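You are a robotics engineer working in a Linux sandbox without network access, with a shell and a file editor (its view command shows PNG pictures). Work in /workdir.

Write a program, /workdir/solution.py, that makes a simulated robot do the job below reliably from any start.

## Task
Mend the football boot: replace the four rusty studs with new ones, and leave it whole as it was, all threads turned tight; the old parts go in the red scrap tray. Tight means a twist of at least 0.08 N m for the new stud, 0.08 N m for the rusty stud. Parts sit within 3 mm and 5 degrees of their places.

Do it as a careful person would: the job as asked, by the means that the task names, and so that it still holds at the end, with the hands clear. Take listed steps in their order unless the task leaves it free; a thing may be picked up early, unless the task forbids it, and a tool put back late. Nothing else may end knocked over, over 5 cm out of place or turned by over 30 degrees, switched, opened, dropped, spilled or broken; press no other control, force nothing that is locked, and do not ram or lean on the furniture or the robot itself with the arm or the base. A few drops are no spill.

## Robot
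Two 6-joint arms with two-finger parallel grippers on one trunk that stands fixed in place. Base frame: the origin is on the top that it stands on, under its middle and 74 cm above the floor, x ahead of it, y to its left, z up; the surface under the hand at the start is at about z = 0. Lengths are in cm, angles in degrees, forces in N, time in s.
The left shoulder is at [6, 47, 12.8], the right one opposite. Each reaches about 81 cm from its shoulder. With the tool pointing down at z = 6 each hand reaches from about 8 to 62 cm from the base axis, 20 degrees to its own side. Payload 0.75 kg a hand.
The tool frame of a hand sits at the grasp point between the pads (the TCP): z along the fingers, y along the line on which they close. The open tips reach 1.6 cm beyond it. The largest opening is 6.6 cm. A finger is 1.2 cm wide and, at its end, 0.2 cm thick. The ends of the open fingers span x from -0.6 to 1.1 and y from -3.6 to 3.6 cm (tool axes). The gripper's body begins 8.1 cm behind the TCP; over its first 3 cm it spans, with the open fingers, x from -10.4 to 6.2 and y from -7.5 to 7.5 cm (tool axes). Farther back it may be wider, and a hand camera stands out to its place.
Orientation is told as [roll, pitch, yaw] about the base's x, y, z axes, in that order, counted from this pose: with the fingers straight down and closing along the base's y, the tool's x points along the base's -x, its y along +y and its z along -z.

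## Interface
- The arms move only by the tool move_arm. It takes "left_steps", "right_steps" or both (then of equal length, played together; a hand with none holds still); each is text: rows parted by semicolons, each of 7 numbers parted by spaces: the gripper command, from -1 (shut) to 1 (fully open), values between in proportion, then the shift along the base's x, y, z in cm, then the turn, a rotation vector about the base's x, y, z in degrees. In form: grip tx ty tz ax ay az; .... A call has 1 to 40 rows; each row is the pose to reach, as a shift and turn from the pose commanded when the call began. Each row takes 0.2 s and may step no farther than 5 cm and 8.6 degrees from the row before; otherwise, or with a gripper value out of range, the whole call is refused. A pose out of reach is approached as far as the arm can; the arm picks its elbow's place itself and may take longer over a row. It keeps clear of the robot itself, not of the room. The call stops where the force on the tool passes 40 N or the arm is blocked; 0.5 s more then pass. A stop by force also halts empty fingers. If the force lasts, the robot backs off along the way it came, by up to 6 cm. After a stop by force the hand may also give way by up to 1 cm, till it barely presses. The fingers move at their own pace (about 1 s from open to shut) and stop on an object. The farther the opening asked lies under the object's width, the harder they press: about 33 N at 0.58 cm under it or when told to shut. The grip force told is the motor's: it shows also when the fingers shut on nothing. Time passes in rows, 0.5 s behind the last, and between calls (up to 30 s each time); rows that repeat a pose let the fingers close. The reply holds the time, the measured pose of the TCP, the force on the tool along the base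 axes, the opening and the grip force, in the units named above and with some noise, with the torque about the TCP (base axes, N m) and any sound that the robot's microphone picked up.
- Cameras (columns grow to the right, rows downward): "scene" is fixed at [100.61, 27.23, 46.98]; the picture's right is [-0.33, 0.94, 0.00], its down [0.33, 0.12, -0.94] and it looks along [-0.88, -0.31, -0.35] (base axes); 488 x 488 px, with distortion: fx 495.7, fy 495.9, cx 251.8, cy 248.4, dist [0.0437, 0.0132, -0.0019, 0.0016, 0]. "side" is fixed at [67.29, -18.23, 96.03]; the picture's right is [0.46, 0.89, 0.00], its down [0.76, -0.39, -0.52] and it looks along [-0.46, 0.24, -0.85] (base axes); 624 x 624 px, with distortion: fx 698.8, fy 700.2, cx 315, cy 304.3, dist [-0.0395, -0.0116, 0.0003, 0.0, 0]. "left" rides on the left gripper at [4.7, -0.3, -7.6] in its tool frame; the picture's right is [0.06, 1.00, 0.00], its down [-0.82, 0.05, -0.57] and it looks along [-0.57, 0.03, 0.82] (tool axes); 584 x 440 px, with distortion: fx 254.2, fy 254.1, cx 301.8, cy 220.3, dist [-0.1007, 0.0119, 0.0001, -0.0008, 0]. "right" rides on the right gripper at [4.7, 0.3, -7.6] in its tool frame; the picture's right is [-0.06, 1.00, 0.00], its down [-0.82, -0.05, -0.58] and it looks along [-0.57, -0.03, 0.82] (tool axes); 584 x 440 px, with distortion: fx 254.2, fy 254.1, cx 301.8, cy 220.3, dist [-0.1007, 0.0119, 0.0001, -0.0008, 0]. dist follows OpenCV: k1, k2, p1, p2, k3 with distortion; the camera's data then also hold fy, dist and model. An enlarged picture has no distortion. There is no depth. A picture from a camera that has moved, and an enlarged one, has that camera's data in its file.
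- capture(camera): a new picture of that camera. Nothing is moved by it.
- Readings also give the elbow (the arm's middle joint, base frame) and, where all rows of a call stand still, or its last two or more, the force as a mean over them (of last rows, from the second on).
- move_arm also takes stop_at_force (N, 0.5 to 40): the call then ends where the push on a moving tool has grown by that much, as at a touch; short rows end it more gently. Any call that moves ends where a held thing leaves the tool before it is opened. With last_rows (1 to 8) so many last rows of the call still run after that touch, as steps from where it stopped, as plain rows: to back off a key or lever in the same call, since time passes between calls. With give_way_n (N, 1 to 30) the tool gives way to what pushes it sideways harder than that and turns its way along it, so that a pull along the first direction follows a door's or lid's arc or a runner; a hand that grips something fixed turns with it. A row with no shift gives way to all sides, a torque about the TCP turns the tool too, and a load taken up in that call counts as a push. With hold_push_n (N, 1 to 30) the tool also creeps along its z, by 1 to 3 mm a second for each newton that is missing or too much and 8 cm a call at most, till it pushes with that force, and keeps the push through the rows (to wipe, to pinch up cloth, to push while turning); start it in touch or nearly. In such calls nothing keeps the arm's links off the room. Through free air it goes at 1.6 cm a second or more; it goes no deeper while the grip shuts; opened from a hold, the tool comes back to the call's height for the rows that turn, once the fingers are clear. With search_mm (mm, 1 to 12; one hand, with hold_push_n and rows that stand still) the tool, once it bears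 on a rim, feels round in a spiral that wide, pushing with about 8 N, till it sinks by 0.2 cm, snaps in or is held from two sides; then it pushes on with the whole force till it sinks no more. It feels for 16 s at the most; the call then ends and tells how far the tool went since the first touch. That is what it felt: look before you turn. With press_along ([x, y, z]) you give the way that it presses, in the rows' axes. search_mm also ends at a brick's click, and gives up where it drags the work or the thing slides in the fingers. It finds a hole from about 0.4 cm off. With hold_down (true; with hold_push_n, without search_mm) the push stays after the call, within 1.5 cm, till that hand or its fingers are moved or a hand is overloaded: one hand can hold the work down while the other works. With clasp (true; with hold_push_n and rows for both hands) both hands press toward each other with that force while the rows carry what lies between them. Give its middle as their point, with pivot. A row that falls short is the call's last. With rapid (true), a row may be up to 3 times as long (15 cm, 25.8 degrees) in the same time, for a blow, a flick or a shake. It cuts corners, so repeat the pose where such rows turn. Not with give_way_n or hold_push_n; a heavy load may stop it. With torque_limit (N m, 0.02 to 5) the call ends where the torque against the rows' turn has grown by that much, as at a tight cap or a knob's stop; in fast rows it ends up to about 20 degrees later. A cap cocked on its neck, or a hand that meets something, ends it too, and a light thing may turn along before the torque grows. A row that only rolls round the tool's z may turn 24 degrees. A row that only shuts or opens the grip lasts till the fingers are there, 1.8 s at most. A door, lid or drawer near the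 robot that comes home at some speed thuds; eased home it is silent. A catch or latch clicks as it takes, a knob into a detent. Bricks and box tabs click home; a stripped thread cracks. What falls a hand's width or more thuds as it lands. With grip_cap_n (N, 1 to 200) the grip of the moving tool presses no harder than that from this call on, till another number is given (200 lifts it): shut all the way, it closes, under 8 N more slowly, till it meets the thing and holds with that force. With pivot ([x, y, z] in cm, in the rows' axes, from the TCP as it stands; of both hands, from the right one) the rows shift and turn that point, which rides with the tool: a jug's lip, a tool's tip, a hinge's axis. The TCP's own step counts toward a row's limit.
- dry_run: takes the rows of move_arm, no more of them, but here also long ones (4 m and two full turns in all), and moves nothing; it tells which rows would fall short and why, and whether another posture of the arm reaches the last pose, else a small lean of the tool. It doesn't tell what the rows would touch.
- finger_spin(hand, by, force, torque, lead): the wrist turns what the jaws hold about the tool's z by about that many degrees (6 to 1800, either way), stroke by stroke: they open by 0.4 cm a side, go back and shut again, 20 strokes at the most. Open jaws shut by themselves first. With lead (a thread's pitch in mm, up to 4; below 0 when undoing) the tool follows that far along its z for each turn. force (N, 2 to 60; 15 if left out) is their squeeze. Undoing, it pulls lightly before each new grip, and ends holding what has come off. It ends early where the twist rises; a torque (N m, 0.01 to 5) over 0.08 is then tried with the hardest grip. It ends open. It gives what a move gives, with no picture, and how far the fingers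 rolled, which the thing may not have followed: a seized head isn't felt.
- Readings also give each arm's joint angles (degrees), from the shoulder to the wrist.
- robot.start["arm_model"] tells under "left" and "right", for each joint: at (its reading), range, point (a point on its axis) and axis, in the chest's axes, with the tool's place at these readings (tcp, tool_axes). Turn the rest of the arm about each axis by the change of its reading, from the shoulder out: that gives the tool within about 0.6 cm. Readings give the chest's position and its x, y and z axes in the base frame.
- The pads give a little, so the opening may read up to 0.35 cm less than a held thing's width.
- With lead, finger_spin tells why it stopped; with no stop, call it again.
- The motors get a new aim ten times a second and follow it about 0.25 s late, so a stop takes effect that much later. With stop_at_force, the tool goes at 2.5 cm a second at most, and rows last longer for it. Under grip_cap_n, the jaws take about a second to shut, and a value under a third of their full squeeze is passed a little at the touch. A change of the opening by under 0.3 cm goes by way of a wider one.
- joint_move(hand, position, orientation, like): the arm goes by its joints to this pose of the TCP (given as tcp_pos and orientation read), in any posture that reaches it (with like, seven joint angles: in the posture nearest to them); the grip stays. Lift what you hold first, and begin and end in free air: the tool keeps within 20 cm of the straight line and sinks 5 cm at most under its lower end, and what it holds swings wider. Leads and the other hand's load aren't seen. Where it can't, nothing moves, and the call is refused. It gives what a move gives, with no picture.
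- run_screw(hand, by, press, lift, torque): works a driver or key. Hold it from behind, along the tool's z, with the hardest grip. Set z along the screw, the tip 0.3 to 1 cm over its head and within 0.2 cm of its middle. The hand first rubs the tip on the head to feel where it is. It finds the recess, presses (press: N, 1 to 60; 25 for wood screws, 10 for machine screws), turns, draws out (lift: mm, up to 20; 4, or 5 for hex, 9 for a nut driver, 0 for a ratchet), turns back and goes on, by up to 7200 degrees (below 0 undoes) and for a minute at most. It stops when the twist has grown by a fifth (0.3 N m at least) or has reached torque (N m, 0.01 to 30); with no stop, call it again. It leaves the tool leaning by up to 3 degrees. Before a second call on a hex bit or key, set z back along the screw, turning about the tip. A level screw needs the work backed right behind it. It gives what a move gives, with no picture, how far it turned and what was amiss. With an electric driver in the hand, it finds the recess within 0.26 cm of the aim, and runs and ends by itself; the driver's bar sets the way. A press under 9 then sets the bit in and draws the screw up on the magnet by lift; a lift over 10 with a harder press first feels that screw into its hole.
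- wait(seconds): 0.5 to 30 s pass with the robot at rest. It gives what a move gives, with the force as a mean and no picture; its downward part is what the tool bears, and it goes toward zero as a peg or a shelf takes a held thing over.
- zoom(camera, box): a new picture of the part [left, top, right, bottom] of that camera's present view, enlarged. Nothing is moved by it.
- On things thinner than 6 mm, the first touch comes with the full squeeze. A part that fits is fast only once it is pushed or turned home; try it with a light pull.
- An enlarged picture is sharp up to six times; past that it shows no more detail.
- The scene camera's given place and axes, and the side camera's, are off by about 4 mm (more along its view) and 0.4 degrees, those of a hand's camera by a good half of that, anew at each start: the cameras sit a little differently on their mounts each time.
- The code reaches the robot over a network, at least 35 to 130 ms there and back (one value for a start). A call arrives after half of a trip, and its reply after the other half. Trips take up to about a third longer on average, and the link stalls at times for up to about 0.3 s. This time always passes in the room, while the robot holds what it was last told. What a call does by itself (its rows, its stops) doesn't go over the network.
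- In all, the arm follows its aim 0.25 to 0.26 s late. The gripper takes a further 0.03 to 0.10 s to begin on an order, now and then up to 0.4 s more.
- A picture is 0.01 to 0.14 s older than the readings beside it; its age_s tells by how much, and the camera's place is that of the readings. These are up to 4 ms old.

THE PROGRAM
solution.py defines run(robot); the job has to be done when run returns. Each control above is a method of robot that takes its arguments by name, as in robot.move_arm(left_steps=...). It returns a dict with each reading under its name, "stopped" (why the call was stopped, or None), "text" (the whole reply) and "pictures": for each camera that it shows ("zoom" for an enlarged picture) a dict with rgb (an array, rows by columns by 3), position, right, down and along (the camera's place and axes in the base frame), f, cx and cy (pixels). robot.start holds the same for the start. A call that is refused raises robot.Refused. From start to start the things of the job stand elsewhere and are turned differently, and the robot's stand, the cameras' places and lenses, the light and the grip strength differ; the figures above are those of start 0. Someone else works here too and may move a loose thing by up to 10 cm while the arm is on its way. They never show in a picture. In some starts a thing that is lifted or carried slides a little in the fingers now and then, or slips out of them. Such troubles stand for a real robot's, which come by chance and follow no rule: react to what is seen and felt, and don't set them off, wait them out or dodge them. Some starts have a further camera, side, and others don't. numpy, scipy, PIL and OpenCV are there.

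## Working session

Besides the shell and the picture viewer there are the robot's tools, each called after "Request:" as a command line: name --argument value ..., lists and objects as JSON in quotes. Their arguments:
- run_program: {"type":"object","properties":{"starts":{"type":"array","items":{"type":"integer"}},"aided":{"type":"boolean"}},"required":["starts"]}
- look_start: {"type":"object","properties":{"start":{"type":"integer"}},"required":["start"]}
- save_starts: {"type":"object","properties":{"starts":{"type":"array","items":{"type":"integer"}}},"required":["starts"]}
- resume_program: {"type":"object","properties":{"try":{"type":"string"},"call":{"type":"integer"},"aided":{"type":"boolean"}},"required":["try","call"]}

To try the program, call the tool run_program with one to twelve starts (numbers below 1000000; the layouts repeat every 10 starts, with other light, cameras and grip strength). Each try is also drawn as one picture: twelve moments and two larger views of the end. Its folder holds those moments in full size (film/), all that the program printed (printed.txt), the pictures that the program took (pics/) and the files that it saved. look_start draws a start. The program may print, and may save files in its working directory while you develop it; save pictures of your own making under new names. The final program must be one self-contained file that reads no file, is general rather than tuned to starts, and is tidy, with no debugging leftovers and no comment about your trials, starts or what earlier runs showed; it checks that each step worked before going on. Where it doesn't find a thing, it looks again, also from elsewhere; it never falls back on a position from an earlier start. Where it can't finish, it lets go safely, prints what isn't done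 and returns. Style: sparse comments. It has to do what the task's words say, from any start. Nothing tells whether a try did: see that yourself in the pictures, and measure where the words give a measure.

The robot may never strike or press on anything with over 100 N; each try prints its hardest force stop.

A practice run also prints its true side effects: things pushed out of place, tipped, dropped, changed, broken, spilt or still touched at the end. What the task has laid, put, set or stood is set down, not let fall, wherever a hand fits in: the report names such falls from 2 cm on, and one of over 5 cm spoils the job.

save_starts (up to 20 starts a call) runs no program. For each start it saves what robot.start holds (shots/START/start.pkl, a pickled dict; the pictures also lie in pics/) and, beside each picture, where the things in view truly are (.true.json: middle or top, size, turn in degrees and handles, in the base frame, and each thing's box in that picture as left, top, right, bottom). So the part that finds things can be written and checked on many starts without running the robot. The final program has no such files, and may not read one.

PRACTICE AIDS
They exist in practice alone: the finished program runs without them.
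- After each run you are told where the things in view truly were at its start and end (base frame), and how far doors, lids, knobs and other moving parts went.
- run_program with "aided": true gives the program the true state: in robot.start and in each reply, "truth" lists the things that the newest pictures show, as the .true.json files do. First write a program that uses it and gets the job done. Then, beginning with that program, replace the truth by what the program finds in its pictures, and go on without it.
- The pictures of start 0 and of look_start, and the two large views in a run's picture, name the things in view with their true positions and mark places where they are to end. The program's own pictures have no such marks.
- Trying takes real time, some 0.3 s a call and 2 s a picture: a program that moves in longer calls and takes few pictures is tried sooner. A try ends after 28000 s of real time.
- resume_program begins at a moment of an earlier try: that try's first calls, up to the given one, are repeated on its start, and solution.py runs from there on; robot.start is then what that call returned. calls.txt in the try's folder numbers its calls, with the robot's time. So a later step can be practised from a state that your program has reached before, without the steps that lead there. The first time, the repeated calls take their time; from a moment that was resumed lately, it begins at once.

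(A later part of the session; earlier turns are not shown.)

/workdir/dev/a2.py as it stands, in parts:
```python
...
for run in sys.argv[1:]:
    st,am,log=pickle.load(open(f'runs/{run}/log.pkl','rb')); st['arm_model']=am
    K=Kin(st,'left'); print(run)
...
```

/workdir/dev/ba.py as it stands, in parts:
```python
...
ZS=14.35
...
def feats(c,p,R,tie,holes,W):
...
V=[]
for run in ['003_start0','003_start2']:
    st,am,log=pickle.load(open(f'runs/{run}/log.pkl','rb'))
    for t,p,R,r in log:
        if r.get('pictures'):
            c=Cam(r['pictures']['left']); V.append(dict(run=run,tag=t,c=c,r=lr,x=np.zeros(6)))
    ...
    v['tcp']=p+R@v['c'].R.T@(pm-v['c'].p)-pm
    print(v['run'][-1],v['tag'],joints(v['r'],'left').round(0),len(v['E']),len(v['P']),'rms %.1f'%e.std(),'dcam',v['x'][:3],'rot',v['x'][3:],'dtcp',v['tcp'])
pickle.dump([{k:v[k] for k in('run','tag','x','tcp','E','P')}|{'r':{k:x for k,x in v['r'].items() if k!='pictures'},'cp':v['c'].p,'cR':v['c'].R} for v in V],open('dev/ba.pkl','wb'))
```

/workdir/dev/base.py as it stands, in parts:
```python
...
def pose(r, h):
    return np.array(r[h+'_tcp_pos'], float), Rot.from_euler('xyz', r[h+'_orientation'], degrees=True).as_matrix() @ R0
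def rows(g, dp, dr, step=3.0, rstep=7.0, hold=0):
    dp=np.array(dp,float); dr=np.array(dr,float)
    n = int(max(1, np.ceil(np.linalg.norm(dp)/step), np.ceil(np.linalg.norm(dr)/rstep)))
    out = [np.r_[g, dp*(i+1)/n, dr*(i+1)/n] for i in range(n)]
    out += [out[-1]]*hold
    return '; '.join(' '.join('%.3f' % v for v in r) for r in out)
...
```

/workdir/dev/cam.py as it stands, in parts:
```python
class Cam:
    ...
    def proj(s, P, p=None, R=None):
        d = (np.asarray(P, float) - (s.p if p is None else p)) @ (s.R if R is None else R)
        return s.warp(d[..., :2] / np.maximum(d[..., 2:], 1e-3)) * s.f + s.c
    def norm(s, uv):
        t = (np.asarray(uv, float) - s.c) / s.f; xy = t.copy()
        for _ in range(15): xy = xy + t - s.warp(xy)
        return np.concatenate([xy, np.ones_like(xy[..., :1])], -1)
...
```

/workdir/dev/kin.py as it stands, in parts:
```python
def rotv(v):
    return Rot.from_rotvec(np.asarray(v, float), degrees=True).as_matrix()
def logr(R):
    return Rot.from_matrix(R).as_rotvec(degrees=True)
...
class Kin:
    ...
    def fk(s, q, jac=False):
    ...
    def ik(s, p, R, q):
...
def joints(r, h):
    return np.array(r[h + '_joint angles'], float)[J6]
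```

```bash
cd /workdir; cat > dev/ba2.py <<'EOF'
src=open('dev/ba.py').read()
exec(src[:src.index('V=[]')])
tie=np.array([30.19,-0.26,33.8,-0.27,32.92,3.84,33.49,7.39,30.39,7.41,31.05,3.89]).reshape(6,2); ZS=14.43
import sys
def torques(K,q):
    p,R,J,P=K.fk(q,True); A=J[3:].T
    pts=[((P[1]+P[2])/2,.8,1),((P[2]+P[4])/2,.75,2),(P[4]+(p-P[4])*.15,.15,4),(P[4]+(p-P[4])*.5-R[:,0]*1.0,.8,5)]
    return np.array([sum(A[j]@np.cross(c-P[j],[0,0,-9.81*m])/100 for c,m,l in pts if l>=j) for j in range(6)])
for run in sys.argv[1:]:
    st,am,log=pickle.load(open(f'runs/{run}/log.pkl','rb')); st['arm_model']=am; K=Kin(st,'left'); V=[]
    for t,p,R,r in log:
        if r.get('pictures'):
            if t[0]=='j' : continue
            c=Cam(r['pictures']['left']); pm,Rm=pose(lr,'left'); q,_=K.ik(pm,Rm,joints(lr,'left'))
            V.append(dict(c=c,q=q,tau=torques(K,q),pm=pm,Rm=Rm,mp=Rm.T@(c.p-pm),mR=Rm.T@c.R))
        else: lr=r
    print(np.mean([v['mp'] for v in V],0),np.std([v['mp'] for v in V],0)); print(np.mean([v['mR'] for v in V],0).round(4).tolist())
    def cp(v,X):
        p,R=K.fk(v['q']+X[:6]+X[6:12]*v['tau'])
        return p+R@(v['mp']+X[12:15])+X[18:21], R@rotv(X[15:18])@v['mR']
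    def res(v,X):
        c=v['c']; p,R=cp(v,X); o=[np.zeros(0)]; t=tie+X[21:33].reshape(6,2); h=np.array([[31+a*(2.5+X[34]),27.8+b*(5+X[35]),1.7+X[36]] for a in(-1,1) for b in (-1,0,1)])
        if v['E']:
            T=(np.c_[t,np.full(6,ZS+X[33])]-p)@R; N=np.cross(T,np.roll(T,-1,0)); N/=np.linalg.norm(N[:,:2],axis=1)[:,None]
            o.append(((N[v['Ei']]*v['En']).sum(1)*254+X[37])/0.4)
        if v['P']:
            PP=np.vstack([h,rust])[v['Pi']]; o.append(((c.proj(PP,p,R)+X[38:40]-v['Pu'])/np.where(v['Pi']<6,.3,1.5)[:,None]).ravel())
        return np.concatenate(o)
    sig=np.r_[[3]*6,[1]*6,[.3]*3,[.4]*3,[.3]*3,[.2]*12,.3,.1,.1,.1,1,.01,.01]
    X=np.zeros(40)
    if run[-1]=='2': X[3]=-1; X[4]=-4
    for it,W in enumerate([16,12,8,6,4,3,3]):
        for v in V:
            v['E'],v['P']=feats(v['c'],*cp(v,X),tie+X[21:33].reshape(6,2),holes,W)
            v['Ei']=np.array([e[0] for e in v['E']]); v['En']=np.array([e[1] for e in v['E']])
            v['Pi']=np.array([e[0] for e in v['P']]); v['Pu']=np.array([e[1] for e in v['P']])
        X=least_squares(lambda X:np.concatenate([res(v,X) for v in V]+[X/sig]),X,loss='soft_l1',x_scale=sig,max_nfev=8).x
    print('off',X[:6],'flex',X[6:12],'mount',X[12:18],'base',X[18:21],'\nstruct',X[21:])
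    print((tie+X[21:33].reshape(6,2)).ravel())
    for v in V:
        e=res(v,X); p,R=K.fk(v['q']+X[:6]+X[6:12]*v['tau'])
        print(v['q'].round(0),'tau',v['tau'].round(1),len(v['E']),len(v['P']),'rms %.1f'%np.sqrt((e**2).mean()),'dtcp',p-v['pm'],logr(R@v['Rm'].T))
EOF
time python3 dev/ba2.py 003_start0 003_start2
```

```text
[ 4.68 -0.27 -7.52] [0.02 0.02 0.02]
[[0.0591, -0.8172, -0.5733], [0.9983, 0.0483, 0.034], [-0.0001, -0.5743, 0.8186]]
off [ 0.81  0.89  0.07 -1.79  0.32 -0.26] flex [-0.   -0.    0.02 -0.09 -0.12  0.33] mount [ 0.14 -0.09 -0.09 -0.1  -0.22  0.11] base [0.42 0.   0.57] 
struct [ 0.12 -0.08  0.26 -0.06  0.25  0.12  0.28  0.24  0.15  0.23  0.17  0.06 -0.27  0.    0.    0.12  0.07  0.   -0.  ]
[30.31 -0.34 34.06 -0.33 33.17  3.96 33.77  7.63 30.54  7.64 31.22  3.95]
[ 55.  21.  56.   0. 104.  55.] tau [ 0.   7.2  3.8  0.1  0.  -0. ] 48 7 rms 0.5 dtcp [-0.   -0.05 -0.75] [ 2.1  -0.67 -0.67]
[ 60.  43.  25.   0. 114.  60.] tau [ 0.   8.7  3.6  0.1  0.  -0. ] 48 8 rms 1.0 dtcp [-0.14 -0.08 -0.84] [ 1.99 -0.76 -0.39]
[56. 36. 46.  0. 92. 56.] tau [0.  8.6 4.  0.1 0.1 0. ] 47 2 rms 1.3 dtcp [-0.16 -0.02 -0.91] [ 2.11 -0.77 -0.81]
[57. 29. 56.  0. 98. 28.] tau [ 0.   8.   3.9  0.   0.  -0. ] 35 3 rms 0.7 dtcp [-0.1   0.03 -0.8 ] [ 2.09 -0.78 -0.92]
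[57. 29. 56.  0. 98. -2.] tau [ 0.   8.   3.9 -0.   0.   0. ] 48 2 rms 0.6 dtcp [-0.1   0.03 -0.8 ] [ 2.08 -0.78 -0.92]
[ 58.  29.  56.  -0.  98. -42.] tau [ 0.   8.   3.9 -0.1  0.   0. ] 48 3 rms 0.5 dtcp [-0.1   0.02 -0.8 ] [ 2.08 -0.78 -0.92]
[58. 29. 56.  0. 98. 87.] tau [ 0.   7.9  3.8  0.1 -0.  -0. ] 48 5 rms 0.9 dtcp [-0.09  0.03 -0.8 ] [ 2.09 -0.79 -0.91]
[ 58.  29.  56.   0.  98. 127.] tau [ 0.   7.9  3.8  0.1 -0.1 -0. ] 44 2 rms 0.6 dtcp [-0.1   0.03 -0.8 ] [ 2.09 -0.79 -0.91]
[ 50.  33.  48.  16. 112.  55.] tau [ 0.   8.1  3.7 -0.2 -0.1 -0. ] 35 7 rms 0.7 dtcp [-0.13  0.01 -0.89] [ 2.07 -0.5  -0.89]
[ 64.  17.  76. -18.  81.  65.] tau [ 0.   7.   4.   0.3  0.1 -0. ] 48 5 rms 0.5 dtcp [-0.04 -0.05 -0.61] [ 2.08 -1.04 -1.08]
[53. 16. 78. 16. 68. 50.] tau [ 0.   7.1  4.2 -0.1  0.3  0. ] 42 2 rms 0.8 dtcp [-0.22  0.03 -1.03] [ 2.1  -0.73 -1.27]
[58.  8. 93.  1. 47. -2.] tau [ 0.   6.4  4.3 -0.   0.5 -0. ] 48 0 rms 0.8 dtcp [-0.25 -0.08 -0.93] [ 2.1  -0.94 -1.39]
[57. 23. 63. -0. 95. 56.] tau [ 0.   7.4  3.9  0.1  0.  -0. ] 40 8 rms 1.4 dtcp [-0.06  0.02 -0.77] [ 2.11 -0.76 -0.95]
[46.  5. 84. -0. 93. 46.] tau [ 0.   5.7  3.9  0.1  0.  -0. ] 35 7 rms 0.5 dtcp [ 0.06  0.08 -0.64] [ 2.21 -0.37 -1.05]
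[ 33.   4. 108.  -0.  70.  33.] tau [ 0.   5.3  3.7  0.   0.  -0. ] 0 4 rms 2.6 dtcp [-0.13  0.19 -0.6 ] [ 2.13  0.24 -1.73]
[ 32.   6. 112.   0.  62.  92.] tau [ 0.   5.3  3.4  0.1 -0.  -0. ] 0 5 rms 1.5 dtcp [-0.2  0.2 -0.6] [ 2.05  0.29 -1.94]
[ 30.   6. 114.  -0.  62. -30.] tau [ 0.   5.3  3.4 -0.   0.   0. ] 0 5 rms 1.0 dtcp [-0.22  0.2  -0.57] [ 1.99  0.4  -1.98]
[ 47. -10. 141. -47.  34.  83.] tau [ 0.   3.4  3.3  0.3  0.1 -0. ] 0 3 rms 1.1 dtcp [-0.07 -0.11 -0.35] [ 2.09 -0.28 -2.04]
[ 25.  17. 103.  12.  89.  21.] tau [ 0.   6.1  3.1 -0.1 -0.3 -0. ] 0 5 rms 0.9 dtcp [-0.27  0.32 -0.55] [ 1.81  0.6  -1.99]
[ 32.  -6. 104.   0.  84.  32.] tau [ 0.   4.5  3.9  0.   0.  -0. ] 0 6 rms 0.6 dtcp [ 0.02  0.19 -0.55] [ 2.21  0.21 -1.34]
[ 4.67 -0.28 -7.52] [0.02 0.03 0.02]
[[0.0591, -0.8167, -0.574], [0.9983, 0.0485, 0.0337], [0.0003, -0.575, 0.8181]]
off [ 1.65  1.27 -0.22 -5.18  0.52 -0.4 ] flex [ 0.   -0.02 -0.06 -0.3  -0.02  0.63] mount [ 0.09 -0.14 -0.17  0.09 -0.29 -0.08] base [ 0.17 -0.32  0.35] 
struct [ 0.06 -0.07  0.19 -0.06  0.19  0.1   0.22  0.22  0.09  0.21  0.11  0.06 -0.23  0.01 -0.    0.09 -0.04 -0.   -0.  ]
[30.25 -0.33 33.99 -0.33 33.11  3.94 33.71  7.61 30.48  7.62 31.16  3.95]
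[ 55.  21.  56.   0. 104.  55.] tau [ 0.   7.2  3.8  0.1  0.  -0. ] 48 6 rms 0.6 dtcp [ 0.47  0.1  -0.59] [ 3.85 -3.48 -0.88]
[ 60.  41.  27.   0. 112.  60.] tau [ 0.   8.7  3.7  0.1  0.  -0. ] 48 6 rms 2.6 dtcp [ 0.18  0.03 -0.72] [ 3.42 -3.62 -0.15]
[56. 36. 45.  0. 93. 56.] tau [0.  8.6 4.  0.1 0.1 0. ] 42 2 rms 1.7 dtcp [ 0.23  0.08 -0.75] [ 3.8  -3.7  -1.23]
[57. 29. 56.  0. 97. 28.] tau [ 0.   8.   3.9  0.   0.  -0. ] 35 3 rms 1.2 dtcp [ 0.37  0.13 -0.64] [ 3.73 -3.75 -1.63]
[58. 29. 56.  0. 97. -2.] tau [ 0.   8.   3.9 -0.   0.   0. ] 47 1 rms 0.6 dtcp [ 0.37  0.12 -0.64] [ 3.72 -3.74 -1.62]
[ 58.  29.  56.   0.  98. -42.] tau [ 0.   8.   3.9 -0.1  0.   0. ] 48 1 rms 0.4 dtcp [ 0.36  0.12 -0.64] [ 3.71 -3.73 -1.6 ]
[58. 29. 56.  0. 98. 87.] tau [ 0.   7.9  3.9  0.1 -0.  -0. ] 48 5 rms 0.6 dtcp [ 0.38  0.13 -0.64] [ 3.73 -3.76 -1.61]
[ 58.  29.  56.   0.  98. 127.] tau [ 0.   7.9  3.8  0.1 -0.1 -0. ] 41 2 rms 0.7 dtcp [ 0.37  0.13 -0.64] [ 3.73 -3.75 -1.59]
[ 50.  34.  48.  16. 112.  55.] tau [ 0.   8.1  3.7 -0.2 -0.1 -0. ] 37 7 rms 0.9 dtcp [ 0.22  0.17 -1.06] [ 4.   -3.18 -1.39]
[ 64.  17.  76. -18.  81.  65.] tau [ 0.   7.   4.   0.3  0.1 -0. ] 48 4 rms 1.5 dtcp [ 0.48 -0.16 -0.06] [ 3.46 -4.24 -2.18]
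[53. 16. 78. 16. 69. 50.] tau [ 0.   7.1  4.2 -0.1  0.3  0. ] 43 2 rms 1.0 dtcp [ 0.11  0.12 -1.13] [ 3.95 -3.58 -2.51]
[58.  8. 93.  1. 46. -2.] tau [ 0.   6.4  4.3 -0.   0.5  0. ] 48 0 rms 0.8 dtcp [-0.04 -0.23 -0.74] [ 3.72 -3.93 -3.03]
[57. 23. 63. -0. 95. 56.] tau [ 0.   7.4  3.9  0.1  0.  -0. ] 48 7 rms 1.0 dtcp [ 0.45  0.13 -0.6 ] [ 3.81 -3.7  -1.66]
[46.  5. 84.  0. 93. 46.] tau [ 0.   5.7  3.9  0.1  0.  -0. ] 32 7 rms 1.2 dtcp [ 0.65  0.34 -0.45] [ 4.43 -2.95 -2.01]
[ 33.   3. 108.   0.  70.  32.] tau [ 0.   5.3  3.7  0.   0.1 -0. ] 0 3 rms 1.2 dtcp [ 0.44  0.52 -0.44] [ 4.72 -1.59 -3.93]
[ 32.   6. 112.   0.  62.  92.] tau [ 0.   5.3  3.4  0.1 -0.  -0. ] 0 4 rms 3.2 dtcp [ 0.34  0.47 -0.47] [ 4.53 -1.44 -4.5 ]
[ 30.   6. 114.   0.  62. -30.] tau [ 0.   5.3  3.4 -0.   0.   0. ] 0 5 rms 2.3 dtcp [ 0.32  0.51 -0.45] [ 4.48 -1.14 -4.66]
[ 47. -10. 141. -48.  35.  84.] tau [ 0.   3.4  3.3  0.3  0.  -0. ] 0 3 rms 0.4 dtcp [ 0.45 -0.66  0.17] [ 3.88 -2.4  -5.15]
[ 25.  17. 103.  12.  89.  21.] tau [ 0.   6.1  3.1 -0.1 -0.3 -0. ] 0 5 rms 1.0 dtcp [ 0.12  0.9  -0.67] [ 4.33 -0.73 -4.63]
[ 32.  -6. 104.   0.  84.  32.] tau [ 0.   4.5  3.9  0.   0.  -0. ] 0 6 rms 0.8 dtcp [ 0.61  0.64 -0.35] [ 4.98 -1.69 -2.85]
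real	0m26.644s
user	0m31.879s
sys	0m1.064s
```

```bash
cd /workdir; cat > dev/a3.py <<'EOF'
exec(open('dev/base.py').read()); exec(open('dev/kin.py').read())
import sys
import warnings
np.set_printoptions(precision=3,suppress=True,linewidth=200)
for run in sys.argv[1:]:
    st,am,log=pickle.load(open(f'runs/{run}/log.pkl','rb')); st['arm_model']=am
    K=Kin(st,'left'); print(run); L=[];T=[]
    for tag,p,R,r in log:
        if r.get('pictures'): continue
        q=joints(r,'left'); pm,Rm=pose(r,'left')
        qc,e=K.ik(p,R,q); qm,_=K.ik(pm,Rm,q)
        _,_,J,_=K.fk(qm,True)
        tau=(J[:3].T*180/np.pi/100)@r['left_contact_force']+J[3:].T@r['left_torque']
        L.append(qc-qm);T.append(tau)
    L=np.array(L);T=np.array(T)
    for j in range(6):
        c=np.polyfit(T[:,j],L[:,j],1); print(j,c,'res',(L[:,j]-np.polyval(c,T[:,j])).std().round(3),'tau',np.percentile(T[:,j],[2,15,50,85,98]),'lag',np.percentile(L[:,j],[2,15,50,85,98]))
EOF
python3 dev/a3.py 003_start0 003_start2
```

```text
003_start0
0 [-0.03   0.011] res 0.11 tau [-0.591 -0.284 -0.044  0.335  0.686] lag [-0.249 -0.081  0.016  0.092  0.266]
1 [-0.117 -1.069] res 0.48 tau [-1.639 -1.078  0.037  1.353  2.039] lag [-2.493 -1.121 -1.017 -0.899 -0.129]
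2 [-0.011 -0.261] res 0.316 tau [-3.28  -2.041  0.036  2.403  3.794] lag [-0.934 -0.557 -0.298  0.047  0.56 ]
3 [-0.264 -0.034] res 0.15 tau [-0.248 -0.116 -0.008  0.138  0.254] lag [-0.368 -0.156 -0.058  0.112  0.364]
4 [-0.061 -0.069] res 0.235 tau [-2.204 -1.207 -0.048  1.377  2.452] lag [-0.523 -0.312 -0.08   0.219  0.383]
5 [-1.927 -0.034] res 0.164 tau [-0.069 -0.031 -0.     0.031  0.061] lag [-0.437 -0.196 -0.028  0.064  0.428]
003_start2
0 [-0.095  0.021] res 0.104 tau [-0.552 -0.335  0.001  0.307  0.597] lag [-0.296 -0.052  0.046  0.1    0.154]
1 [-0.053 -1.015] res 0.583 tau [-1.397 -0.801  0.253  1.373  2.144] lag [-2.565 -1.374 -1.042 -0.499 -0.093]
2 [-0.039 -0.495] res 0.261 tau [-3.569 -2.238  0.364  2.789  3.735] lag [-1.06  -0.811 -0.5   -0.293  0.234]
3 [-0.182 -0.038] res 0.129 tau [-0.271 -0.144 -0.009  0.126  0.242] lag [-0.317 -0.146 -0.031  0.065  0.2  ]
4 [-0.04   0.093] res 0.244 tau [-3.008 -1.459  0.146  1.548  2.633] lag [-0.426 -0.124  0.085  0.336  0.624]
5 [-2.099  0.002] res 0.161 tau [-0.05  -0.022  0.001  0.029  0.058] lag [-0.379 -0.148 -0.003  0.108  0.402]
```

```bash
cd /workdir; cat > dev/a4.py <<'EOF'
exec(open('dev/base.py').read()); exec(open('dev/kin.py').read())
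import sys
np.set_printoptions(precision=2,suppress=True,linewidth=200)
for run in sys.argv[1:]:
    st,am,log=pickle.load(open(f'runs/{run}/log.pkl','rb')); st['arm_model']=am
    K=Kin(st,'left'); print(run); L=[];W=[]
    for tag,p,R,r in log:
        if r.get('pictures') or tag=='m': continue
        q=joints(r,'left'); pm,Rm=pose(r,'left')
        qc,e=K.ik(p,R,q); qm,_=K.ik(pm,Rm,q)
        L.append(qc-qm);W.append(np.r_[r['left_contact_force'],r['left_torque']])
        if tag in('s1','s2','s4') and run[-1]=='0': print(tag,L[-1],W[-1], qm)
    L=np.array(L);W=np.array(W)
    A=np.c_[L,np.ones(len(L))]; M=np.linalg.lstsq(A,W,rcond=None)[0]; print(M.T); print('res',(W-A@M).std(0),W.std(0))
    A=np.c_[W,np.ones(len(L))]; M=np.linalg.lstsq(A,L,rcond=None)[0]; print('res lag',(L-A@M).std(0),L.std(0))
EOF
python3 dev/a4.py 003_start0 003_start2
```

```text
003_start0
s1 [-0.02 -0.72 -0.07 -0.06 -0.05 -0.03] [-2.7   4.7  -2.2   0.12  0.17 -0.02] [ 54.94  21.61  55.61   0.1  103.94  54.89]
s1 [-0.05 -0.54  0.09 -0.08 -0.22 -0.06] [-5.8   5.8  -3.7  -0.13 -0.19  0.02] [ 54.97  21.74  55.45   0.12 104.11  54.92]
s1 [-0.08 -0.14 -0.3  -0.08  0.05 -0.09] [ 1.9  -2.9   5.5   0.25  0.08  0.05] [ 55.    21.63  55.84   0.12 103.84  54.95]
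s1 [-0.02 -0.53 -0.18 -0.15 -0.15 -0.03] [-8.7  11.9  -7.8  -0.2  -0.17  0.02] [ 54.94  22.32  55.72   0.19 104.04  54.89]
s1 [-0.06 -0.31 -0.13 -0.07 -0.06 -0.06] [-1.4   0.7   1.4   0.19  0.15  0.01] [ 54.98  22.4   55.67   0.11 103.95  54.92]
s1 [ 0.01 -0.03 -0.53 -0.23  0.25 -0.02] [ 2.   -2.6   4.7   0.26  0.09  0.02] [ 54.9   22.42  56.07   0.27 103.64  54.87]
s1 [ 0.   -0.42 -0.43 -0.2   0.02 -0.02] [-7.5  11.3  -7.5  -0.14 -0.21  0.  ] [ 54.92  22.52  55.97   0.24 103.87  54.88]
s1 [-0.01 -0.69 -0.47 -0.11  0.07 -0.01] [-6.9   8.5  -5.8  -0.2  -0.05  0.  ] [ 54.93  22.48  56.     0.15 103.82  54.87]
s1 [ 0.   -1.1  -0.26 -0.11 -0.01 -0.  ] [ 4.6  -6.2   4.7   0.22  0.16 -0.04] [ 54.92  22.6   55.8    0.15 103.9   54.86]
s1 [-0.01 -1.36 -0.33 -0.06 -0.07 -0.1 ] [-2.7   3.7  -4.3  -0.2  -0.13  0.  ] [ 54.93  22.55  55.87   0.1  103.96  54.96]
s1 [ 0.01 -1.6  -0.39 -0.12  0.01 -0.09] [ 1.6  -2.3   0.    0.06 -0.04  0.02] [ 54.91  22.49  55.93   0.16 103.88  54.95]
s1 [ 0.04 -1.93 -0.33 -0.14 -0.16 -0.07] [ 0.1   0.7  -3.7  -0.21 -0.24  0.02] [ 54.88  22.52  55.87   0.18 104.05  54.92]
s1 [ 0.02 -2.17 -0.4   0.03 -0.04 -0.05] [  8.7  -13.3    6.4    0.13   0.21   0.01] [ 54.9   22.46  55.94   0.01 103.93  54.91]
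s1 [-0.06 -2.43 -0.37  0.   -0.25 -0.04] [ 4.4  -6.1   1.7   0.11  0.16 -0.06] [ 54.98  22.42  55.91   0.04 104.14  54.89]
s1 [-0.08 -2.5  -0.27 -0.01 -0.21 -0.06] [ 0.    1.1  -5.6  -0.29 -0.11 -0.04] [ 55.    22.19  55.81   0.05 104.1   54.92]
s1 [-0.03 -2.54 -0.19 -0.04 -0.34 -0.02] [ 2.6  -3.2  -2.1  -0.06  0.01 -0.02] [ 54.94  21.93  55.73   0.08 104.23  54.88]
s1 [-0.03 -2.56 -0.09 -0.05 -0.35 -0.03] [ 4.9  -6.7  -0.5   0.04  0.08 -0.05] [ 54.95  21.65  55.63   0.09 104.24  54.89]
s1 [-0.07 -1.05 -0.12 -0.02 -0.19 -0.07] [ 2.6  -2.3   2.    0.06  0.09 -0.01] [ 54.99  21.64  55.66   0.06 104.08  54.92]
s2 [-0.08 -0.97 -0.17  0.03  0.01 -0.07] [ 3.2  -3.2   2.9  -0.04  0.08 -0.02] [ 55.    21.57  56.01   0.01 103.88  54.92]
s2 [ 0.03 -0.99 -0.16 -0.16  0.06  0.  ] [ 4.7  -6.6   5.8   0.09  0.    0.04] [ 54.89  21.59  56.3    0.2  103.83  54.85]
s2 [-0.02 -1.02 -0.13 -0.07  0.04 -0.11] [ 3.1  -5.8   5.1   0.12  0.14  0.02] [ 54.93  21.61  56.57   0.11 103.85  54.97]
s2 [-0.02 -0.97 -0.47  0.    0.2  -0.1 ] [-1.5   1.4  -2.7  -0.19 -0.07  0.  ] [ 54.94  21.57  57.21   0.04 103.69  54.96]
s2 [-0.01 -1.   -0.33  0.03  0.17 -0.08] [ 5.7  -6.9   5.2   0.13  0.23 -0.07] [ 54.93  21.59  57.37   0.01 103.72  54.93]
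s2 [ 0.02 -1.03  0.   -0.13  0.06 -0.08] [-2.    0.1  -2.5  -0.19 -0.23  0.02] [ 54.9   21.63  57.34   0.17 103.83  54.94]
s2 [ 0.01 -1.01 -0.31 -0.07 -0.03 -0.07] [-3.7   5.8  -4.5  -0.29 -0.09  0.  ] [ 54.91  21.61  57.35   0.11 103.92  54.93]
s2 [ 0.04 -0.96 -0.68 -0.16 -0.08 -0.06] [-4.1   7.2  -5.8  -0.1  -0.01 -0.02] [ 54.88  21.56  57.42   0.2  103.97  54.92]
s2 [ 0.01 -1.05 -0.7  -0.11  0.01 -0.09] [ 2.5  -3.7   2.2   0.22  0.1   0.01] [ 54.91  21.64  57.13   0.15 103.88  54.95]
s2 [ 0.07 -0.97 -0.93 -0.14  0.09 -0.03] [-5.    5.6  -6.7  -0.2  -0.18  0.01] [ 54.85  21.57  57.07   0.18 103.8   54.89]
s2 [ 0.07 -0.96 -1.23 -0.11  0.21 -0.03] [ 1.7  -3.9   0.9   0.23  0.15  0.01] [ 54.85  21.56  57.06   0.15 103.68  54.89]
s2 [ 0.06 -1.03 -0.8  -0.12 -0.08 -0.06] [-4.4   6.6  -5.1  -0.09 -0.12  0.01] [ 54.86  21.63  56.34   0.16 103.97  54.91]
s2 [ 0.09 -0.98 -0.84 -0.13 -0.03 -0.03] [-5.8   6.   -6.6  -0.02 -0.11  0.01] [ 54.83  21.58  56.08   0.17 103.92  54.88]
s2 [ 0.11 -0.99 -0.82 -0.14  0.01 -0.02] [-4.6   5.6  -5.1  -0.06 -0.11  0.06] [ 54.81  21.58  55.75   0.18 103.88  54.88]
s2 [ 0.1  -1.02 -0.57 -0.15 -0.15 -0.13] [-6.4   6.7  -6.5  -0.07 -0.06 -0.01] [ 54.82  21.61  55.21   0.19 104.04  54.99]
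s2 [ 0.07 -0.95 -0.52 -0.08 -0.14 -0.14] [-5.8   8.7  -7.2  -0.14 -0.14 -0.01] [ 54.84  21.54  54.86   0.12 104.03  55.  ]
s2 [ 0.12 -0.97 -0.31 -0.17 -0.34 -0.13] [-4.    6.1  -3.5  -0.03 -0.01 -0.02] [ 54.8   21.56  54.35   0.21 104.23  54.98]
s2 [ 0.08 -0.97  0.09 -0.12 -0.18 -0.04] [ 5.   -5.2   4.6   0.03 -0.05 -0.01] [ 54.84  21.56  55.45   0.16 104.07  54.9 ]
s4 [ 0.05 -1.   -0.3  -0.02  0.24  0.05] [ 3.5  -3.6   3.    0.06  0.04  0.03] [ 54.87  21.59  55.84   0.06 103.95  54.81]
s4 [ 0.03 -1.06 -0.22 -0.09 -0.26  0.03] [-3.    3.8  -3.5  -0.2  -0.08  0.  ] [ 54.89  21.66  55.76   0.13 104.75  54.83]
s4 [ 0.01 -1.01 -0.28 -0.    0.11  0.03] [ 4.4  -4.8   3.2   0.01  0.11 -0.06] [ 54.91  21.6   55.82   0.04 104.69  54.83]
s4 [ 0.04 -0.97 -0.35 -0.    0.44  0.05] [ 4.3  -5.6   3.2  -0.23 -0.08 -0.01] [ 54.88  21.57  55.89   0.04 104.65  54.8 ]
s4 [ 0.   -1.01 -0.34  0.02  0.04  0.04] [-3.1   4.1  -2.9  -0.18 -0.21  0.02] [ 54.91  21.6   55.88   0.02 105.35  54.82]
s4 [ 0.   -1.01 -0.31  0.02  0.32  0.04] [-0.6   1.   -1.7  -0.16 -0.2   0.  ] [ 54.91  21.61  55.85   0.02 105.37  54.82]
s4 [ 0.04 -1.07 -0.23 -0.07 -0.06  0.06] [-2.9   2.1  -1.8  -0.05 -0.1   0.03] [ 54.88  21.66  55.77   0.11 105.45  54.8 ]
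s4 [ 0.02 -1.06 -0.24 -0.04 -0.22  0.04] [ 0.8  -0.6   1.    0.23  0.14  0.  ] [ 54.9   21.65  55.78   0.08 105.31  54.82]
s4 [ 0.03 -1.07 -0.22 -0.04 -0.53  0.05] [-2.5   4.8  -3.    0.11  0.1  -0.05] [ 54.89  21.67  55.76   0.08 105.32  54.81]
s4 [ 0.04 -0.99 -0.36 -0.06 -0.05  0.05] [ 5.   -6.8   5.1   0.22  0.13  0.01] [ 54.87  21.58  55.9    0.1  104.54  54.81]
s4 [ 0.04 -0.99 -0.36 -0.06 -0.35  0.05] [-2.9   3.4  -2.    0.04  0.05 -0.01] [ 54.87  21.58  55.9    0.1  104.54  54.81]
s4 [ 0.02 -1.   -0.33  0.01 -0.24  0.03] [ 2.5  -3.9   2.6   0.28  0.07  0.02] [ 54.9   21.6   55.87   0.03 104.13  54.83]
s4 [ 0.04 -0.95 -0.41 -0.05 -0.43  0.03] [-2.8   4.2  -1.9   0.14  0.04  0.  ] [ 54.88  21.55  55.95   0.09 104.03  54.82]
s4 [ 0.03 -1.01 -0.29 -0.03 -0.3   0.02] [ 2.4  -3.5   3.9   0.23  0.11 -0.01] [ 54.89  21.61  55.83   0.07 103.59  54.83]
s4 [ 0.02 -1.03 -0.26 -0.03 -0.61  0.02] [-4.1   5.3  -3.5   0.04  0.01  0.04] [ 54.9   21.63  55.8    0.07 103.6   54.84]
s4 [ 0.02 -0.97 -0.39 -0.05 -0.12  0.01] [ 2.7  -4.7   4.3   0.21  0.11  0.02] [ 54.89  21.56  55.93   0.09 102.81  54.84]
s4 [ 0.02 -0.97 -0.39 -0.05 -0.42  0.01] [-2.7   3.3  -2.5   0.11  0.1  -0.03] [ 54.89  21.56  55.93   0.09 102.81  54.84]
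s4 [ 0.05 -1.02 -0.59 -0.15  0.77  0.02] [ 4.3  -5.9   4.1  -0.18 -0.2   0.04] [ 54.87  21.62  56.12   0.19 103.12  54.83]
[[ -4.1   -2.75   4.22  -1.15   7.38   3.37  -1.48]
 [  7.13   3.67  -5.48   2.86 -10.22  -5.81   2.04]
 [ -6.24   0.4    5.44  -2.68   6.99   4.64   2.02]
 [ -0.34   0.08  -0.04  -0.19  -0.18   0.23   0.06]
 [ -0.39   0.01  -0.02  -0.21  -0.09   0.09   0.01]
 [  0.01   0.01   0.    -0.05   0.01  -0.06   0.01]]
res [2.99 4.26 3.56 0.15 0.11 0.03] [3.49 4.96 3.96 0.17 0.12 0.03]
res lag [0.08 0.2  0.27 0.12 0.2  0.13] [0.09 0.41 0.3  0.14 0.23 0.15]
003_start2
[[ -0.63  -3.8    5.61  -0.62  10.22   0.6   -2.41]
 [  4.54   5.52  -7.99   2.73 -13.85  -2.58   3.49]
 [ -2.19  -0.8    7.49  -1.28  10.12   2.76   1.2 ]
 [ -0.05   0.03  -0.12  -0.02  -0.13   0.05  -0.02]
 [ -0.11   0.    -0.06  -0.12  -0.08   0.05  -0.03]
 [  0.02   0.01  -0.01  -0.02  -0.01  -0.04   0.  ]]
res [2.79 3.99 3.21 0.15 0.11 0.02] [3.88 5.47 3.87 0.15 0.11 0.02]
res lag [0.09 0.2  0.22 0.11 0.19 0.14] [0.1  0.48 0.24 0.12 0.23 0.15]
```

```bash
cd /workdir; cat > dev/a5.py <<'EOF'
exec(open('dev/base.py').read()); exec(open('dev/kin.py').read())
import sys
np.set_printoptions(precision=2,suppress=True,linewidth=200)
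for run in sys.argv[1:]:
    st,am,log=pickle.load(open(f'runs/{run}/log.pkl','rb')); st['arm_model']=am
    n=0
    for tag,p,R,r in log:
        if r.get('pictures'): continue
        if tag in('jm','wait','j5','s5','j0'): print(tag,r['time_s'],p,r['left_tcp_pos'],r['left_orientation'],r['left_contact_force'],r['left_torque'],joints(r,'left'))
EOF
python3 dev/a5.py 003_start0
```

```text
jm 3.0 [32. 10. 26.] [31.83, 9.93, 25.87] [0.3, 0.5, 0.1] [0.6, -0.9, 4.8] [0.18, 0.1, 0.06] [ 55.   20.8  55.4   0.2 104.3  55.2]
wait 5.0 [32. 10. 26.] [31.88, 9.94, 25.77] [0.4, 0.5, 0.1] [0.1, -0.6, 4.3] [0.21, 0.16, 0.06] [ 55.   20.9  55.5   0.2 104.2  55.1]
wait 7.1 [32. 10. 26.] [31.91, 9.95, 25.69] [0.5, 0.6, 0.2] [-0.1, -0.1, 2.7] [0.25, 0.08, -0.03] [ 54.9  21.   55.6   0.2 104.2  55.1]
wait 9.2 [32. 10. 26.] [31.92, 9.96, 25.64] [0.5, 0.6, 0.2] [0.1, 0.3, 3.1] [0.15, 0.12, 0.04] [ 54.9  21.   55.7   0.2 104.2  55.1]
wait 11.3 [32. 10. 26.] [31.94, 9.96, 25.59] [0.6, 0.6, 0.2] [-2.1, 2.2, 0.7] [0.07, 0.06, 0.02] [ 54.9  21.   55.7   0.2 104.1  55.1]
j0 12.3 [30.03  8.69 26.  ] [30.08, 8.58, 25.37] [0.8, 0.6, -2.8] [-6.5, 11.8, -8.3] [-0.27, -0.12, -0.05] [ 57.9  21.3  55.6   0.  104.   55.1]
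j0 13.3 [32. 10. 26.] [32.0, 9.72, 25.33] [0.6, 0.5, -0.1] [2.3, -4.6, 4.6] [0.16, 0.2, -0.02] [ 55.1  21.4  55.6   0.1 103.8  55. ]
j0 14.4 [33.9  11.41 26.  ] [34.02, 11.24, 25.06] [0.9, 0.6, 3.1] [4.9, -5.9, 4.9] [0.19, 0.2, 0.02] [ 51.9  21.4  56.1   0.  103.5  55. ]
j0 15.4 [32. 10. 26.] [32.26, 9.93, 25.06] [0.9, 0.6, 0.3] [0.7, 0.1, 0.5] [-0.23, -0.11, 0.01] [ 54.7  21.4  56.1   0.  103.5  54.9]
j5 33.0 [32. 10. 26.] [32.15, 9.8, 24.98] [1.0, 0.6, 2.7] [1.0, -0.7, -0.9] [-0.25, -0.09, -0.02] [ 54.9  21.6  56.    0.  103.6  57.5]
j5 33.9 [32. 10. 26.] [32.1, 9.87, 24.99] [1.2, 0.7, 0.5] [-3.3, 5.5, -4.7] [-0.28, -0.08, 0.01] [ 54.9  21.6  56.   -0.1 103.9  55.3]
j5 35.0 [32. 10. 26.] [32.06, 9.84, 24.99] [1.0, 1.0, -2.8] [3.1, -5.7, 4.6] [0.14, 0.12, 0.04] [ 54.9  21.6  56.    0.2 103.9  52.1]
j5 36.0 [32. 10. 26.] [32.07, 9.83, 24.99] [1.0, 0.9, -0.3] [2.1, -4.7, 4.4] [0.23, 0.17, -0.09] [ 54.9  21.6  56.    0.2 103.8  54.6]
s5 108.5 [32. 10. 26.] [32.11, 9.92, 24.9] [1.3, 0.8, 0.3] [-3.8, 8.1, -6.0] [-0.23, -0.12, -0.04] [ 54.9  21.5  56.3   0.  103.7  55.1]
s5 109.3 [32. 10. 26.] [32.11, 9.92, 24.91] [1.3, 0.8, 0.4] [-2.9, 4.7, -2.4] [-0.26, -0.09, -0.02] [ 54.9  21.5  56.3   0.  103.7  55.2]
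s5 110.1 [32. 10. 26.] [32.11, 9.9, 24.92] [1.2, 0.8, 0.6] [3.6, -5.5, 3.2] [0.23, 0.16, -0.06] [ 54.9  21.5  56.2   0.  103.7  55.5]
s5 110.9 [32. 10. 26.] [32.11, 9.9, 24.91] [1.2, 0.7, 0.6] [2.2, -4.3, 3.2] [0.19, 0.12, -0.03] [ 54.9  21.5  56.3   0.  103.7  55.5]
s5 111.7 [32. 10. 26.] [32.13, 9.87, 24.9] [1.2, 0.7, 1.2] [0.3, -0.7, 0.5] [-0.18, -0.08, -0.08] [ 54.9  21.5  56.3   0.  103.6  56. ]
s5 112.5 [32. 10. 26.] [32.11, 9.87, 24.9] [1.2, 0.6, 1.7] [4.7, -6.0, 4.8] [0.22, 0.17, -0.03] [ 54.9  21.5  56.3  -0.1 103.5  56.6]
s5 113.3 [32. 10. 26.] [32.11, 9.87, 24.89] [1.2, 0.6, 1.7] [5.2, -4.9, 5.7] [0.22, 0.18, -0.02] [ 54.9  21.5  56.3  -0.1 103.5  56.6]
s5 114.0 [32. 10. 26.] [32.07, 9.91, 25.03] [1.3, 0.7, 1.5] [-5.1, 8.4, -7.1] [-0.24, -0.1, -0.01] [ 55.   21.5  56.1  -0.1 103.9  56.4]
s5 114.8 [32. 10. 26.] [31.98, 9.84, 25.05] [1.1, 0.9, 1.1] [-5.2, 5.6, -5.5] [-0.07, -0.11, 0.03] [ 55.   21.5  56.    0.2 103.9  56. ]
s5 115.7 [32. 10. 26.] [32.04, 9.79, 25.04] [0.9, 0.8, 0.6] [2.3, -2.1, 2.3] [0.01, 0.05, 0.03] [ 54.9  21.5  56.    0.2 103.7  55.6]
s5 116.5 [32. 10. 26.] [31.98, 9.88, 25.07] [1.1, 0.9, 0.6] [-5.4, 7.8, -6.7] [-0.25, -0.07, 0.02] [ 54.9  21.5  56.    0.1 103.9  55.6]
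s5 117.3 [32. 10. 26.] [32.03, 9.88, 25.22] [1.0, 0.8, 0.3] [-7.4, 10.2, -6.9] [-0.22, -0.05, 0.0] [ 54.9  21.5  55.7   0.1 104.1  55.2]
s5 118.1 [32. 10. 26.] [32.05, 9.89, 25.24] [1.0, 0.7, -0.1] [-7.7, 10.1, -7.2] [-0.21, -0.08, 0.02] [ 54.9  21.5  55.6   0.  104.1  54.8]
s5 118.9 [32. 10. 26.] [32.08, 9.89, 25.25] [1.1, 0.7, -0.4] [-2.0, 3.7, -0.8] [-0.11, 0.0, 0.02] [ 54.9  21.5  55.6   0.  104.2  54.5]
s5 119.7 [32. 10. 26.] [32.07, 9.88, 25.24] [1.1, 0.6, -0.7] [-0.5, 1.1, -0.1] [-0.05, 0.04, -0.02] [ 54.9  21.5  55.6  -0.1 104.2  54.2]
s5 120.4 [32. 10. 26.] [32.07, 9.88, 25.24] [1.1, 0.6, -0.7] [-0.1, 0.9, 0.6] [-0.07, 0.06, 0.01] [ 54.9  21.5  55.6  -0.1 104.2  54.1]
s5 121.2 [32. 10. 26.] [32.05, 9.87, 25.24] [1.0, 0.7, -1.3] [-0.6, 1.1, -0.5] [-0.1, 0.06, 0.03] [ 54.9  21.5  55.6   0.  104.2  53.6]
s5 122.1 [32. 10. 26.] [32.07, 9.88, 25.23] [1.1, 0.6, -0.5] [-0.6, 2.1, -0.7] [-0.07, -0.08, -0.02] [ 54.9  21.5  55.6  -0.1 104.2  54.4]
```

```bash
cd /workdir; cat > dev/e3.py <<'EOF'
def run(robot):
    h='left'
    def pr(t,r): print(t,r['time_s'],*[r[h+k] for k in('_tcp_pos','_orientation','_contact_force')])
    def mv(t,dp=(0,0,0),dr=(0,0,0),hold=1,**kw): pr(t,robot.move_arm(left_steps=rows(1,dp,dr,hold=hold),**kw))
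    robot.move_arm(right_steps=rows(1,[0,-25,0],[0,0,0],step=4))
    mv('go',[5,0,-5])
    for i in range(4): mv('zero')
    for i in range(6): mv('roll',dr=[0,0,.3])
    for i in range(6): mv('x',dp=[0.01,0,0])
    for i in range(3): mv('roll',dr=[0,0,8])
    for i in range(4): mv('zero')
    pr('jm',robot.joint_move(hand=h,position=[32,10,26],orientation=[0,0,0]))
    for i in range(4): mv('zero')
    for i in range(6): mv('roll',dr=[0,0,.3])
    for i in range(6): mv('x',dp=[0.01,0,0])
    for i in range(6): mv('x',dp=[0.1,0,0])
    for i in range(6): pr('w',robot.wait(seconds=.5))
EOF
cat dev/base.py dev/kin.py dev/e3.py > solution.py
```

```text
(no output)
```

Request:
run_program --starts '[0]'

```text
start 0: the program ran to its end; ended at 56 s after 54 calls; force stops 0; side effects: none; picture: runs/004_start0/film.png
truly, at the start (base frame, cm): new stud middle [20.9, 24.9, 1.1], turned 39.0 degrees; new stud middle [34.3, 9.8, 15.1], turned -90.0 degrees; new stud middle [38.3, 25.2, 1.1], turned -61.0 degrees; new stud middle [37.7, 16.6, 1.1], turned -144.0 degrees; new stud middle [29.0, -8.2, 15.1], turned -90.0 degrees; new stud middle [40.6, 32.3, 1.1], turned 68.0 degrees; rusty stud middle [29.7, 9.8, 14.9], turned -90.0 degrees; rusty stud middle [28.8, -2.6, 14.9], turned -90.0 degrees; rusty stud middle [35.5, -2.6, 14.9], turned -90.0 degrees; rusty stud middle [34.9, -8.2, 14.9], turned -90.0 degrees; scrap top [29.2, -26.3, 0.4], turned -83.0 degrees; football boot middle [32.0, -0.7, 7.3], turned -90.0 degrees; stud board middle [31.0, 27.8, 0.9], turned -90.0 degrees; red scrap tray middle [29.2, -26.3, 1.2], turned -83.0 degrees
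truly, at the end (base frame, cm): new stud middle [20.9, 24.9, 1.1], turned 39.0 degrees; new stud middle [34.3, 9.8, 15.1], turned -90.0 degrees; new stud middle [38.3, 25.2, 1.1], turned -61.0 degrees; new stud middle [37.7, 16.6, 1.1], turned -144.0 degrees; new stud middle [29.0, -8.2, 15.1], turned -90.0 degrees; new stud middle [40.6, 32.3, 1.1], turned 68.0 degrees; rusty stud middle [29.7, 9.8, 14.9], turned -90.0 degrees; rusty stud middle [28.8, -2.6, 14.9], turned -90.0 degrees; rusty stud middle [35.5, -2.6, 14.9], turned -90.0 degrees; rusty stud middle [34.9, -8.2, 14.9], turned -90.0 degrees; scrap top [29.2, -26.3, 0.4], turned -83.0 degrees; football boot middle [32.0, -0.7, 7.3], turned -90.0 degrees; stud board middle [31.0, 27.8, 0.9], turned -90.0 degrees; red scrap tray middle [29.2, -26.3, 1.2], turned -83.0 degrees
, 25.41] [1.0, 0.8, 1.3] [6.7, -9.8, 6.0]
x 17.4 [32.27, 9.96, 25.4] [1.0, 0.8, 1.3] [5.7, -8.6, 5.0]
x 18.4 [32.31, 10.0, 25.4] [1.0, 0.8, 1.3] [5.4, -7.7, 4.2]
x 19.4 [32.29, 9.99, 25.37] [1.0, 0.8, 1.3] [4.9, -7.0, 3.5]
roll 20.6 [32.33, 10.0, 25.24] [1.1, 0.7, 9.6] [6.3, -10.7, 6.3]
roll 21.8 [32.31, 10.05, 25.2] [1.3, 0.6, 17.3] [6.4, -11.0, 6.0]
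roll 22.9 [32.35, 10.07, 25.09] [1.5, 0.2, 25.6] [5.3, -5.9, 2.4]
zero 23.9 [32.34, 10.08, 25.11] [1.5, 0.2, 25.6] [3.6, -5.4, 2.4]
zero 24.9 [32.34, 10.08, 25.12] [1.5, 0.2, 25.6] [4.7, -4.4, 1.8]
zero 25.9 [32.33, 10.09, 25.13] [1.5, 0.2, 25.6] [3.2, -5.0, 1.5]
zero 26.9 [32.32, 10.09, 25.14] [1.4, 0.2, 25.6] [4.4, -5.2, 1.4]
jm 28.0 [32.16, 9.95, 25.15] [1.1, 0.9, 0.6] [2.2, -2.4, 1.9]
zero 29.0 [32.13, 9.85, 25.13] [0.9, 0.8, 0.1] [5.4, -6.3, 5.4]
zero 30.0 [32.12, 9.85, 25.12] [0.9, 0.8, 0.1] [4.5, -5.9, 5.3]
zero 31.0 [32.12, 9.86, 25.1] [1.0, 0.8, 0.1] [3.6, -5.4, 3.8]
zero 32.0 [32.11, 9.86, 25.09] [1.0, 0.8, 0.1] [4.0, -4.7, 3.3]
roll 33.0 [32.09, 9.85, 25.09] [1.0, 0.8, 0.1] [-2.3, 3.1, -2.4]
roll 33.9 [32.07, 9.9, 25.13] [1.1, 0.8, 0.4] [-5.7, 8.1, -6.9]
roll 34.9 [32.12, 9.81, 25.06] [1.0, 0.7, 0.8] [5.6, -6.5, 5.9]
roll 36.0 [32.07, 9.84, 25.03] [1.1, 0.8, 1.2] [-5.0, 9.0, -7.2]
roll 37.0 [32.08, 9.83, 25.14] [1.1, 0.7, 1.2] [-1.7, 3.8, -2.8]
roll 38.0 [32.09, 9.84, 25.15] [1.1, 0.7, 1.5] [-3.1, 6.0, -4.7]
x 39.0 [32.09, 9.83, 25.16] [1.1, 0.7, 1.5] [-3.5, 4.4, -4.7]
x 40.0 [32.09, 9.83, 25.16] [1.1, 0.6, 1.5] [-1.2, 0.9, -1.2]
x 41.0 [32.09, 9.84, 25.17] [1.1, 0.7, 1.5] [-5.2, 6.4, -5.0]
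x 41.9 [32.09, 9.84, 25.17] [1.1, 0.7, 1.5] [0.2, 0.8, 0.3]
x 42.9 [32.09, 9.84, 25.17] [1.1, 0.7, 1.5] [-2.3, 3.0, -1.6]
x 43.9 [32.1, 9.84, 25.17] [1.1, 0.6, 1.5] [-0.3, 1.1, 0.5]
x 44.9 [32.1, 9.84, 25.16] [1.1, 0.6, 1.5] [-1.6, 2.8, -1.1]
x 45.9 [32.12, 9.86, 25.37] [1.0, 0.5, 1.5] [-7.2, 11.1, -7.6]
x 46.9 [32.18, 9.78, 25.5] [0.9, 0.5, 1.5] [-5.1, 7.1, -3.0]
x 47.9 [32.33, 9.88, 25.49] [0.9, 0.5, 1.7] [-0.8, 0.8, 2.3]
x 48.9 [32.37, 9.9, 25.49] [0.9, 0.5, 1.7] [-7.6, 10.7, -7.0]
x 49.8 [32.48, 9.96, 25.51] [0.9, 0.5, 1.7] [-8.4, 12.0, -8.0]
w 50.9 [32.5, 9.95, 25.52] [0.8, 0.5, 1.7] [-7.3, 10.5, -6.3]
w 52.0 [32.51, 9.95, 25.53] [0.8, 0.4, 1.7] [-6.8, 9.4, -5.8]
w 53.1 [32.52, 9.95, 25.53] [0.8, 0.4, 1.7] [-7.2, 9.2, -5.3]
w 54.1 [32.53, 9.94, 25.54] [0.8, 0.4, 1.7] [-6.4, 8.3, -4.9]
w 55.2 [32.53, 9.95, 25.53] [0.8, 0.4, 1.7] [-5.6, 7.9, -6.1]
w 56.3 [32.54, 9.95, 25.53] [0.8, 0.4, 1.7] [-4.3, 5.6, -2.7]
```

```bash
cd /workdir; head -28 runs/004_start0/printed.txt
```

```text
go 3.4 [32.18, 9.87, 26.69] [0.1, 0.3, 0.0] [0.5, -1.2, 5.2]
zero 4.4 [32.18, 9.87, 26.56] [0.2, 0.4, 0.0] [0.9, -1.9, 5.1]
zero 5.4 [32.18, 9.87, 26.53] [0.2, 0.4, 0.1] [0.5, -1.2, 4.4]
zero 6.3 [32.2, 9.86, 26.47] [0.2, 0.4, 0.1] [0.3, -1.4, 3.4]
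zero 7.3 [32.2, 9.87, 26.45] [0.2, 0.4, 0.1] [0.6, -0.3, 3.1]
roll 8.3 [32.3, 9.83, 25.9] [0.4, 0.5, 0.1] [4.4, -6.6, 5.8]
roll 9.3 [32.31, 9.84, 25.88] [0.4, 0.4, 0.3] [1.5, -3.4, 2.2]
roll 10.3 [32.24, 9.88, 25.61] [0.7, 0.6, 0.6] [5.5, -8.3, 5.9]
roll 11.5 [32.26, 9.89, 25.59] [0.8, 0.7, 0.7] [2.1, -2.1, 2.5]
roll 12.5 [32.26, 9.9, 25.59] [0.8, 0.7, 1.0] [5.3, -7.3, 4.1]
roll 13.5 [32.26, 9.91, 25.58] [0.8, 0.7, 1.2] [4.3, -7.5, 4.7]
x 14.4 [32.26, 9.92, 25.58] [0.8, 0.7, 1.2] [4.0, -6.3, 4.9]
x 15.4 [32.26, 9.93, 25.57] [0.8, 0.7, 1.2] [5.4, -9.0, 5.7]
x 16.4 [32.27, 9.95, 25.41] [1.0, 0.8, 1.3] [6.7, -9.8, 6.0]
x 17.4 [32.27, 9.96, 25.4] [1.0, 0.8, 1.3] [5.7, -8.6, 5.0]
x 18.4 [32.31, 10.0, 25.4] [1.0, 0.8, 1.3] [5.4, -7.7, 4.2]
x 19.4 [32.29, 9.99, 25.37] [1.0, 0.8, 1.3] [4.9, -7.0, 3.5]
roll 20.6 [32.33, 10.0, 25.24] [1.1, 0.7, 9.6] [6.3, -10.7, 6.3]
roll 21.8 [32.31, 10.05, 25.2] [1.3, 0.6, 17.3] [6.4, -11.0, 6.0]
roll 22.9 [32.35, 10.07, 25.09] [1.5, 0.2, 25.6] [5.3, -5.9, 2.4]
zero 23.9 [32.34, 10.08, 25.11] [1.5, 0.2, 25.6] [3.6, -5.4, 2.4]
zero 24.9 [32.34, 10.08, 25.12] [1.5, 0.2, 25.6] [4.7, -4.4, 1.8]
zero 25.9 [32.33, 10.09, 25.13] [1.5, 0.2, 25.6] [3.2, -5.0, 1.5]
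zero 26.9 [32.32, 10.09, 25.14] [1.4, 0.2, 25.6] [4.4, -5.2, 1.4]
jm 28.0 [32.16, 9.95, 25.15] [1.1, 0.9, 0.6] [2.2, -2.4, 1.9]
zero 29.0 [32.13, 9.85, 25.13] [0.9, 0.8, 0.1] [5.4, -6.3, 5.4]
zero 30.0 [32.12, 9.85, 25.12] [0.9, 0.8, 0.1] [4.5, -5.9, 5.3]
zero 31.0 [32.12, 9.86, 25.1] [1.0, 0.8, 0.1] [3.6, -5.4, 3.8]
```

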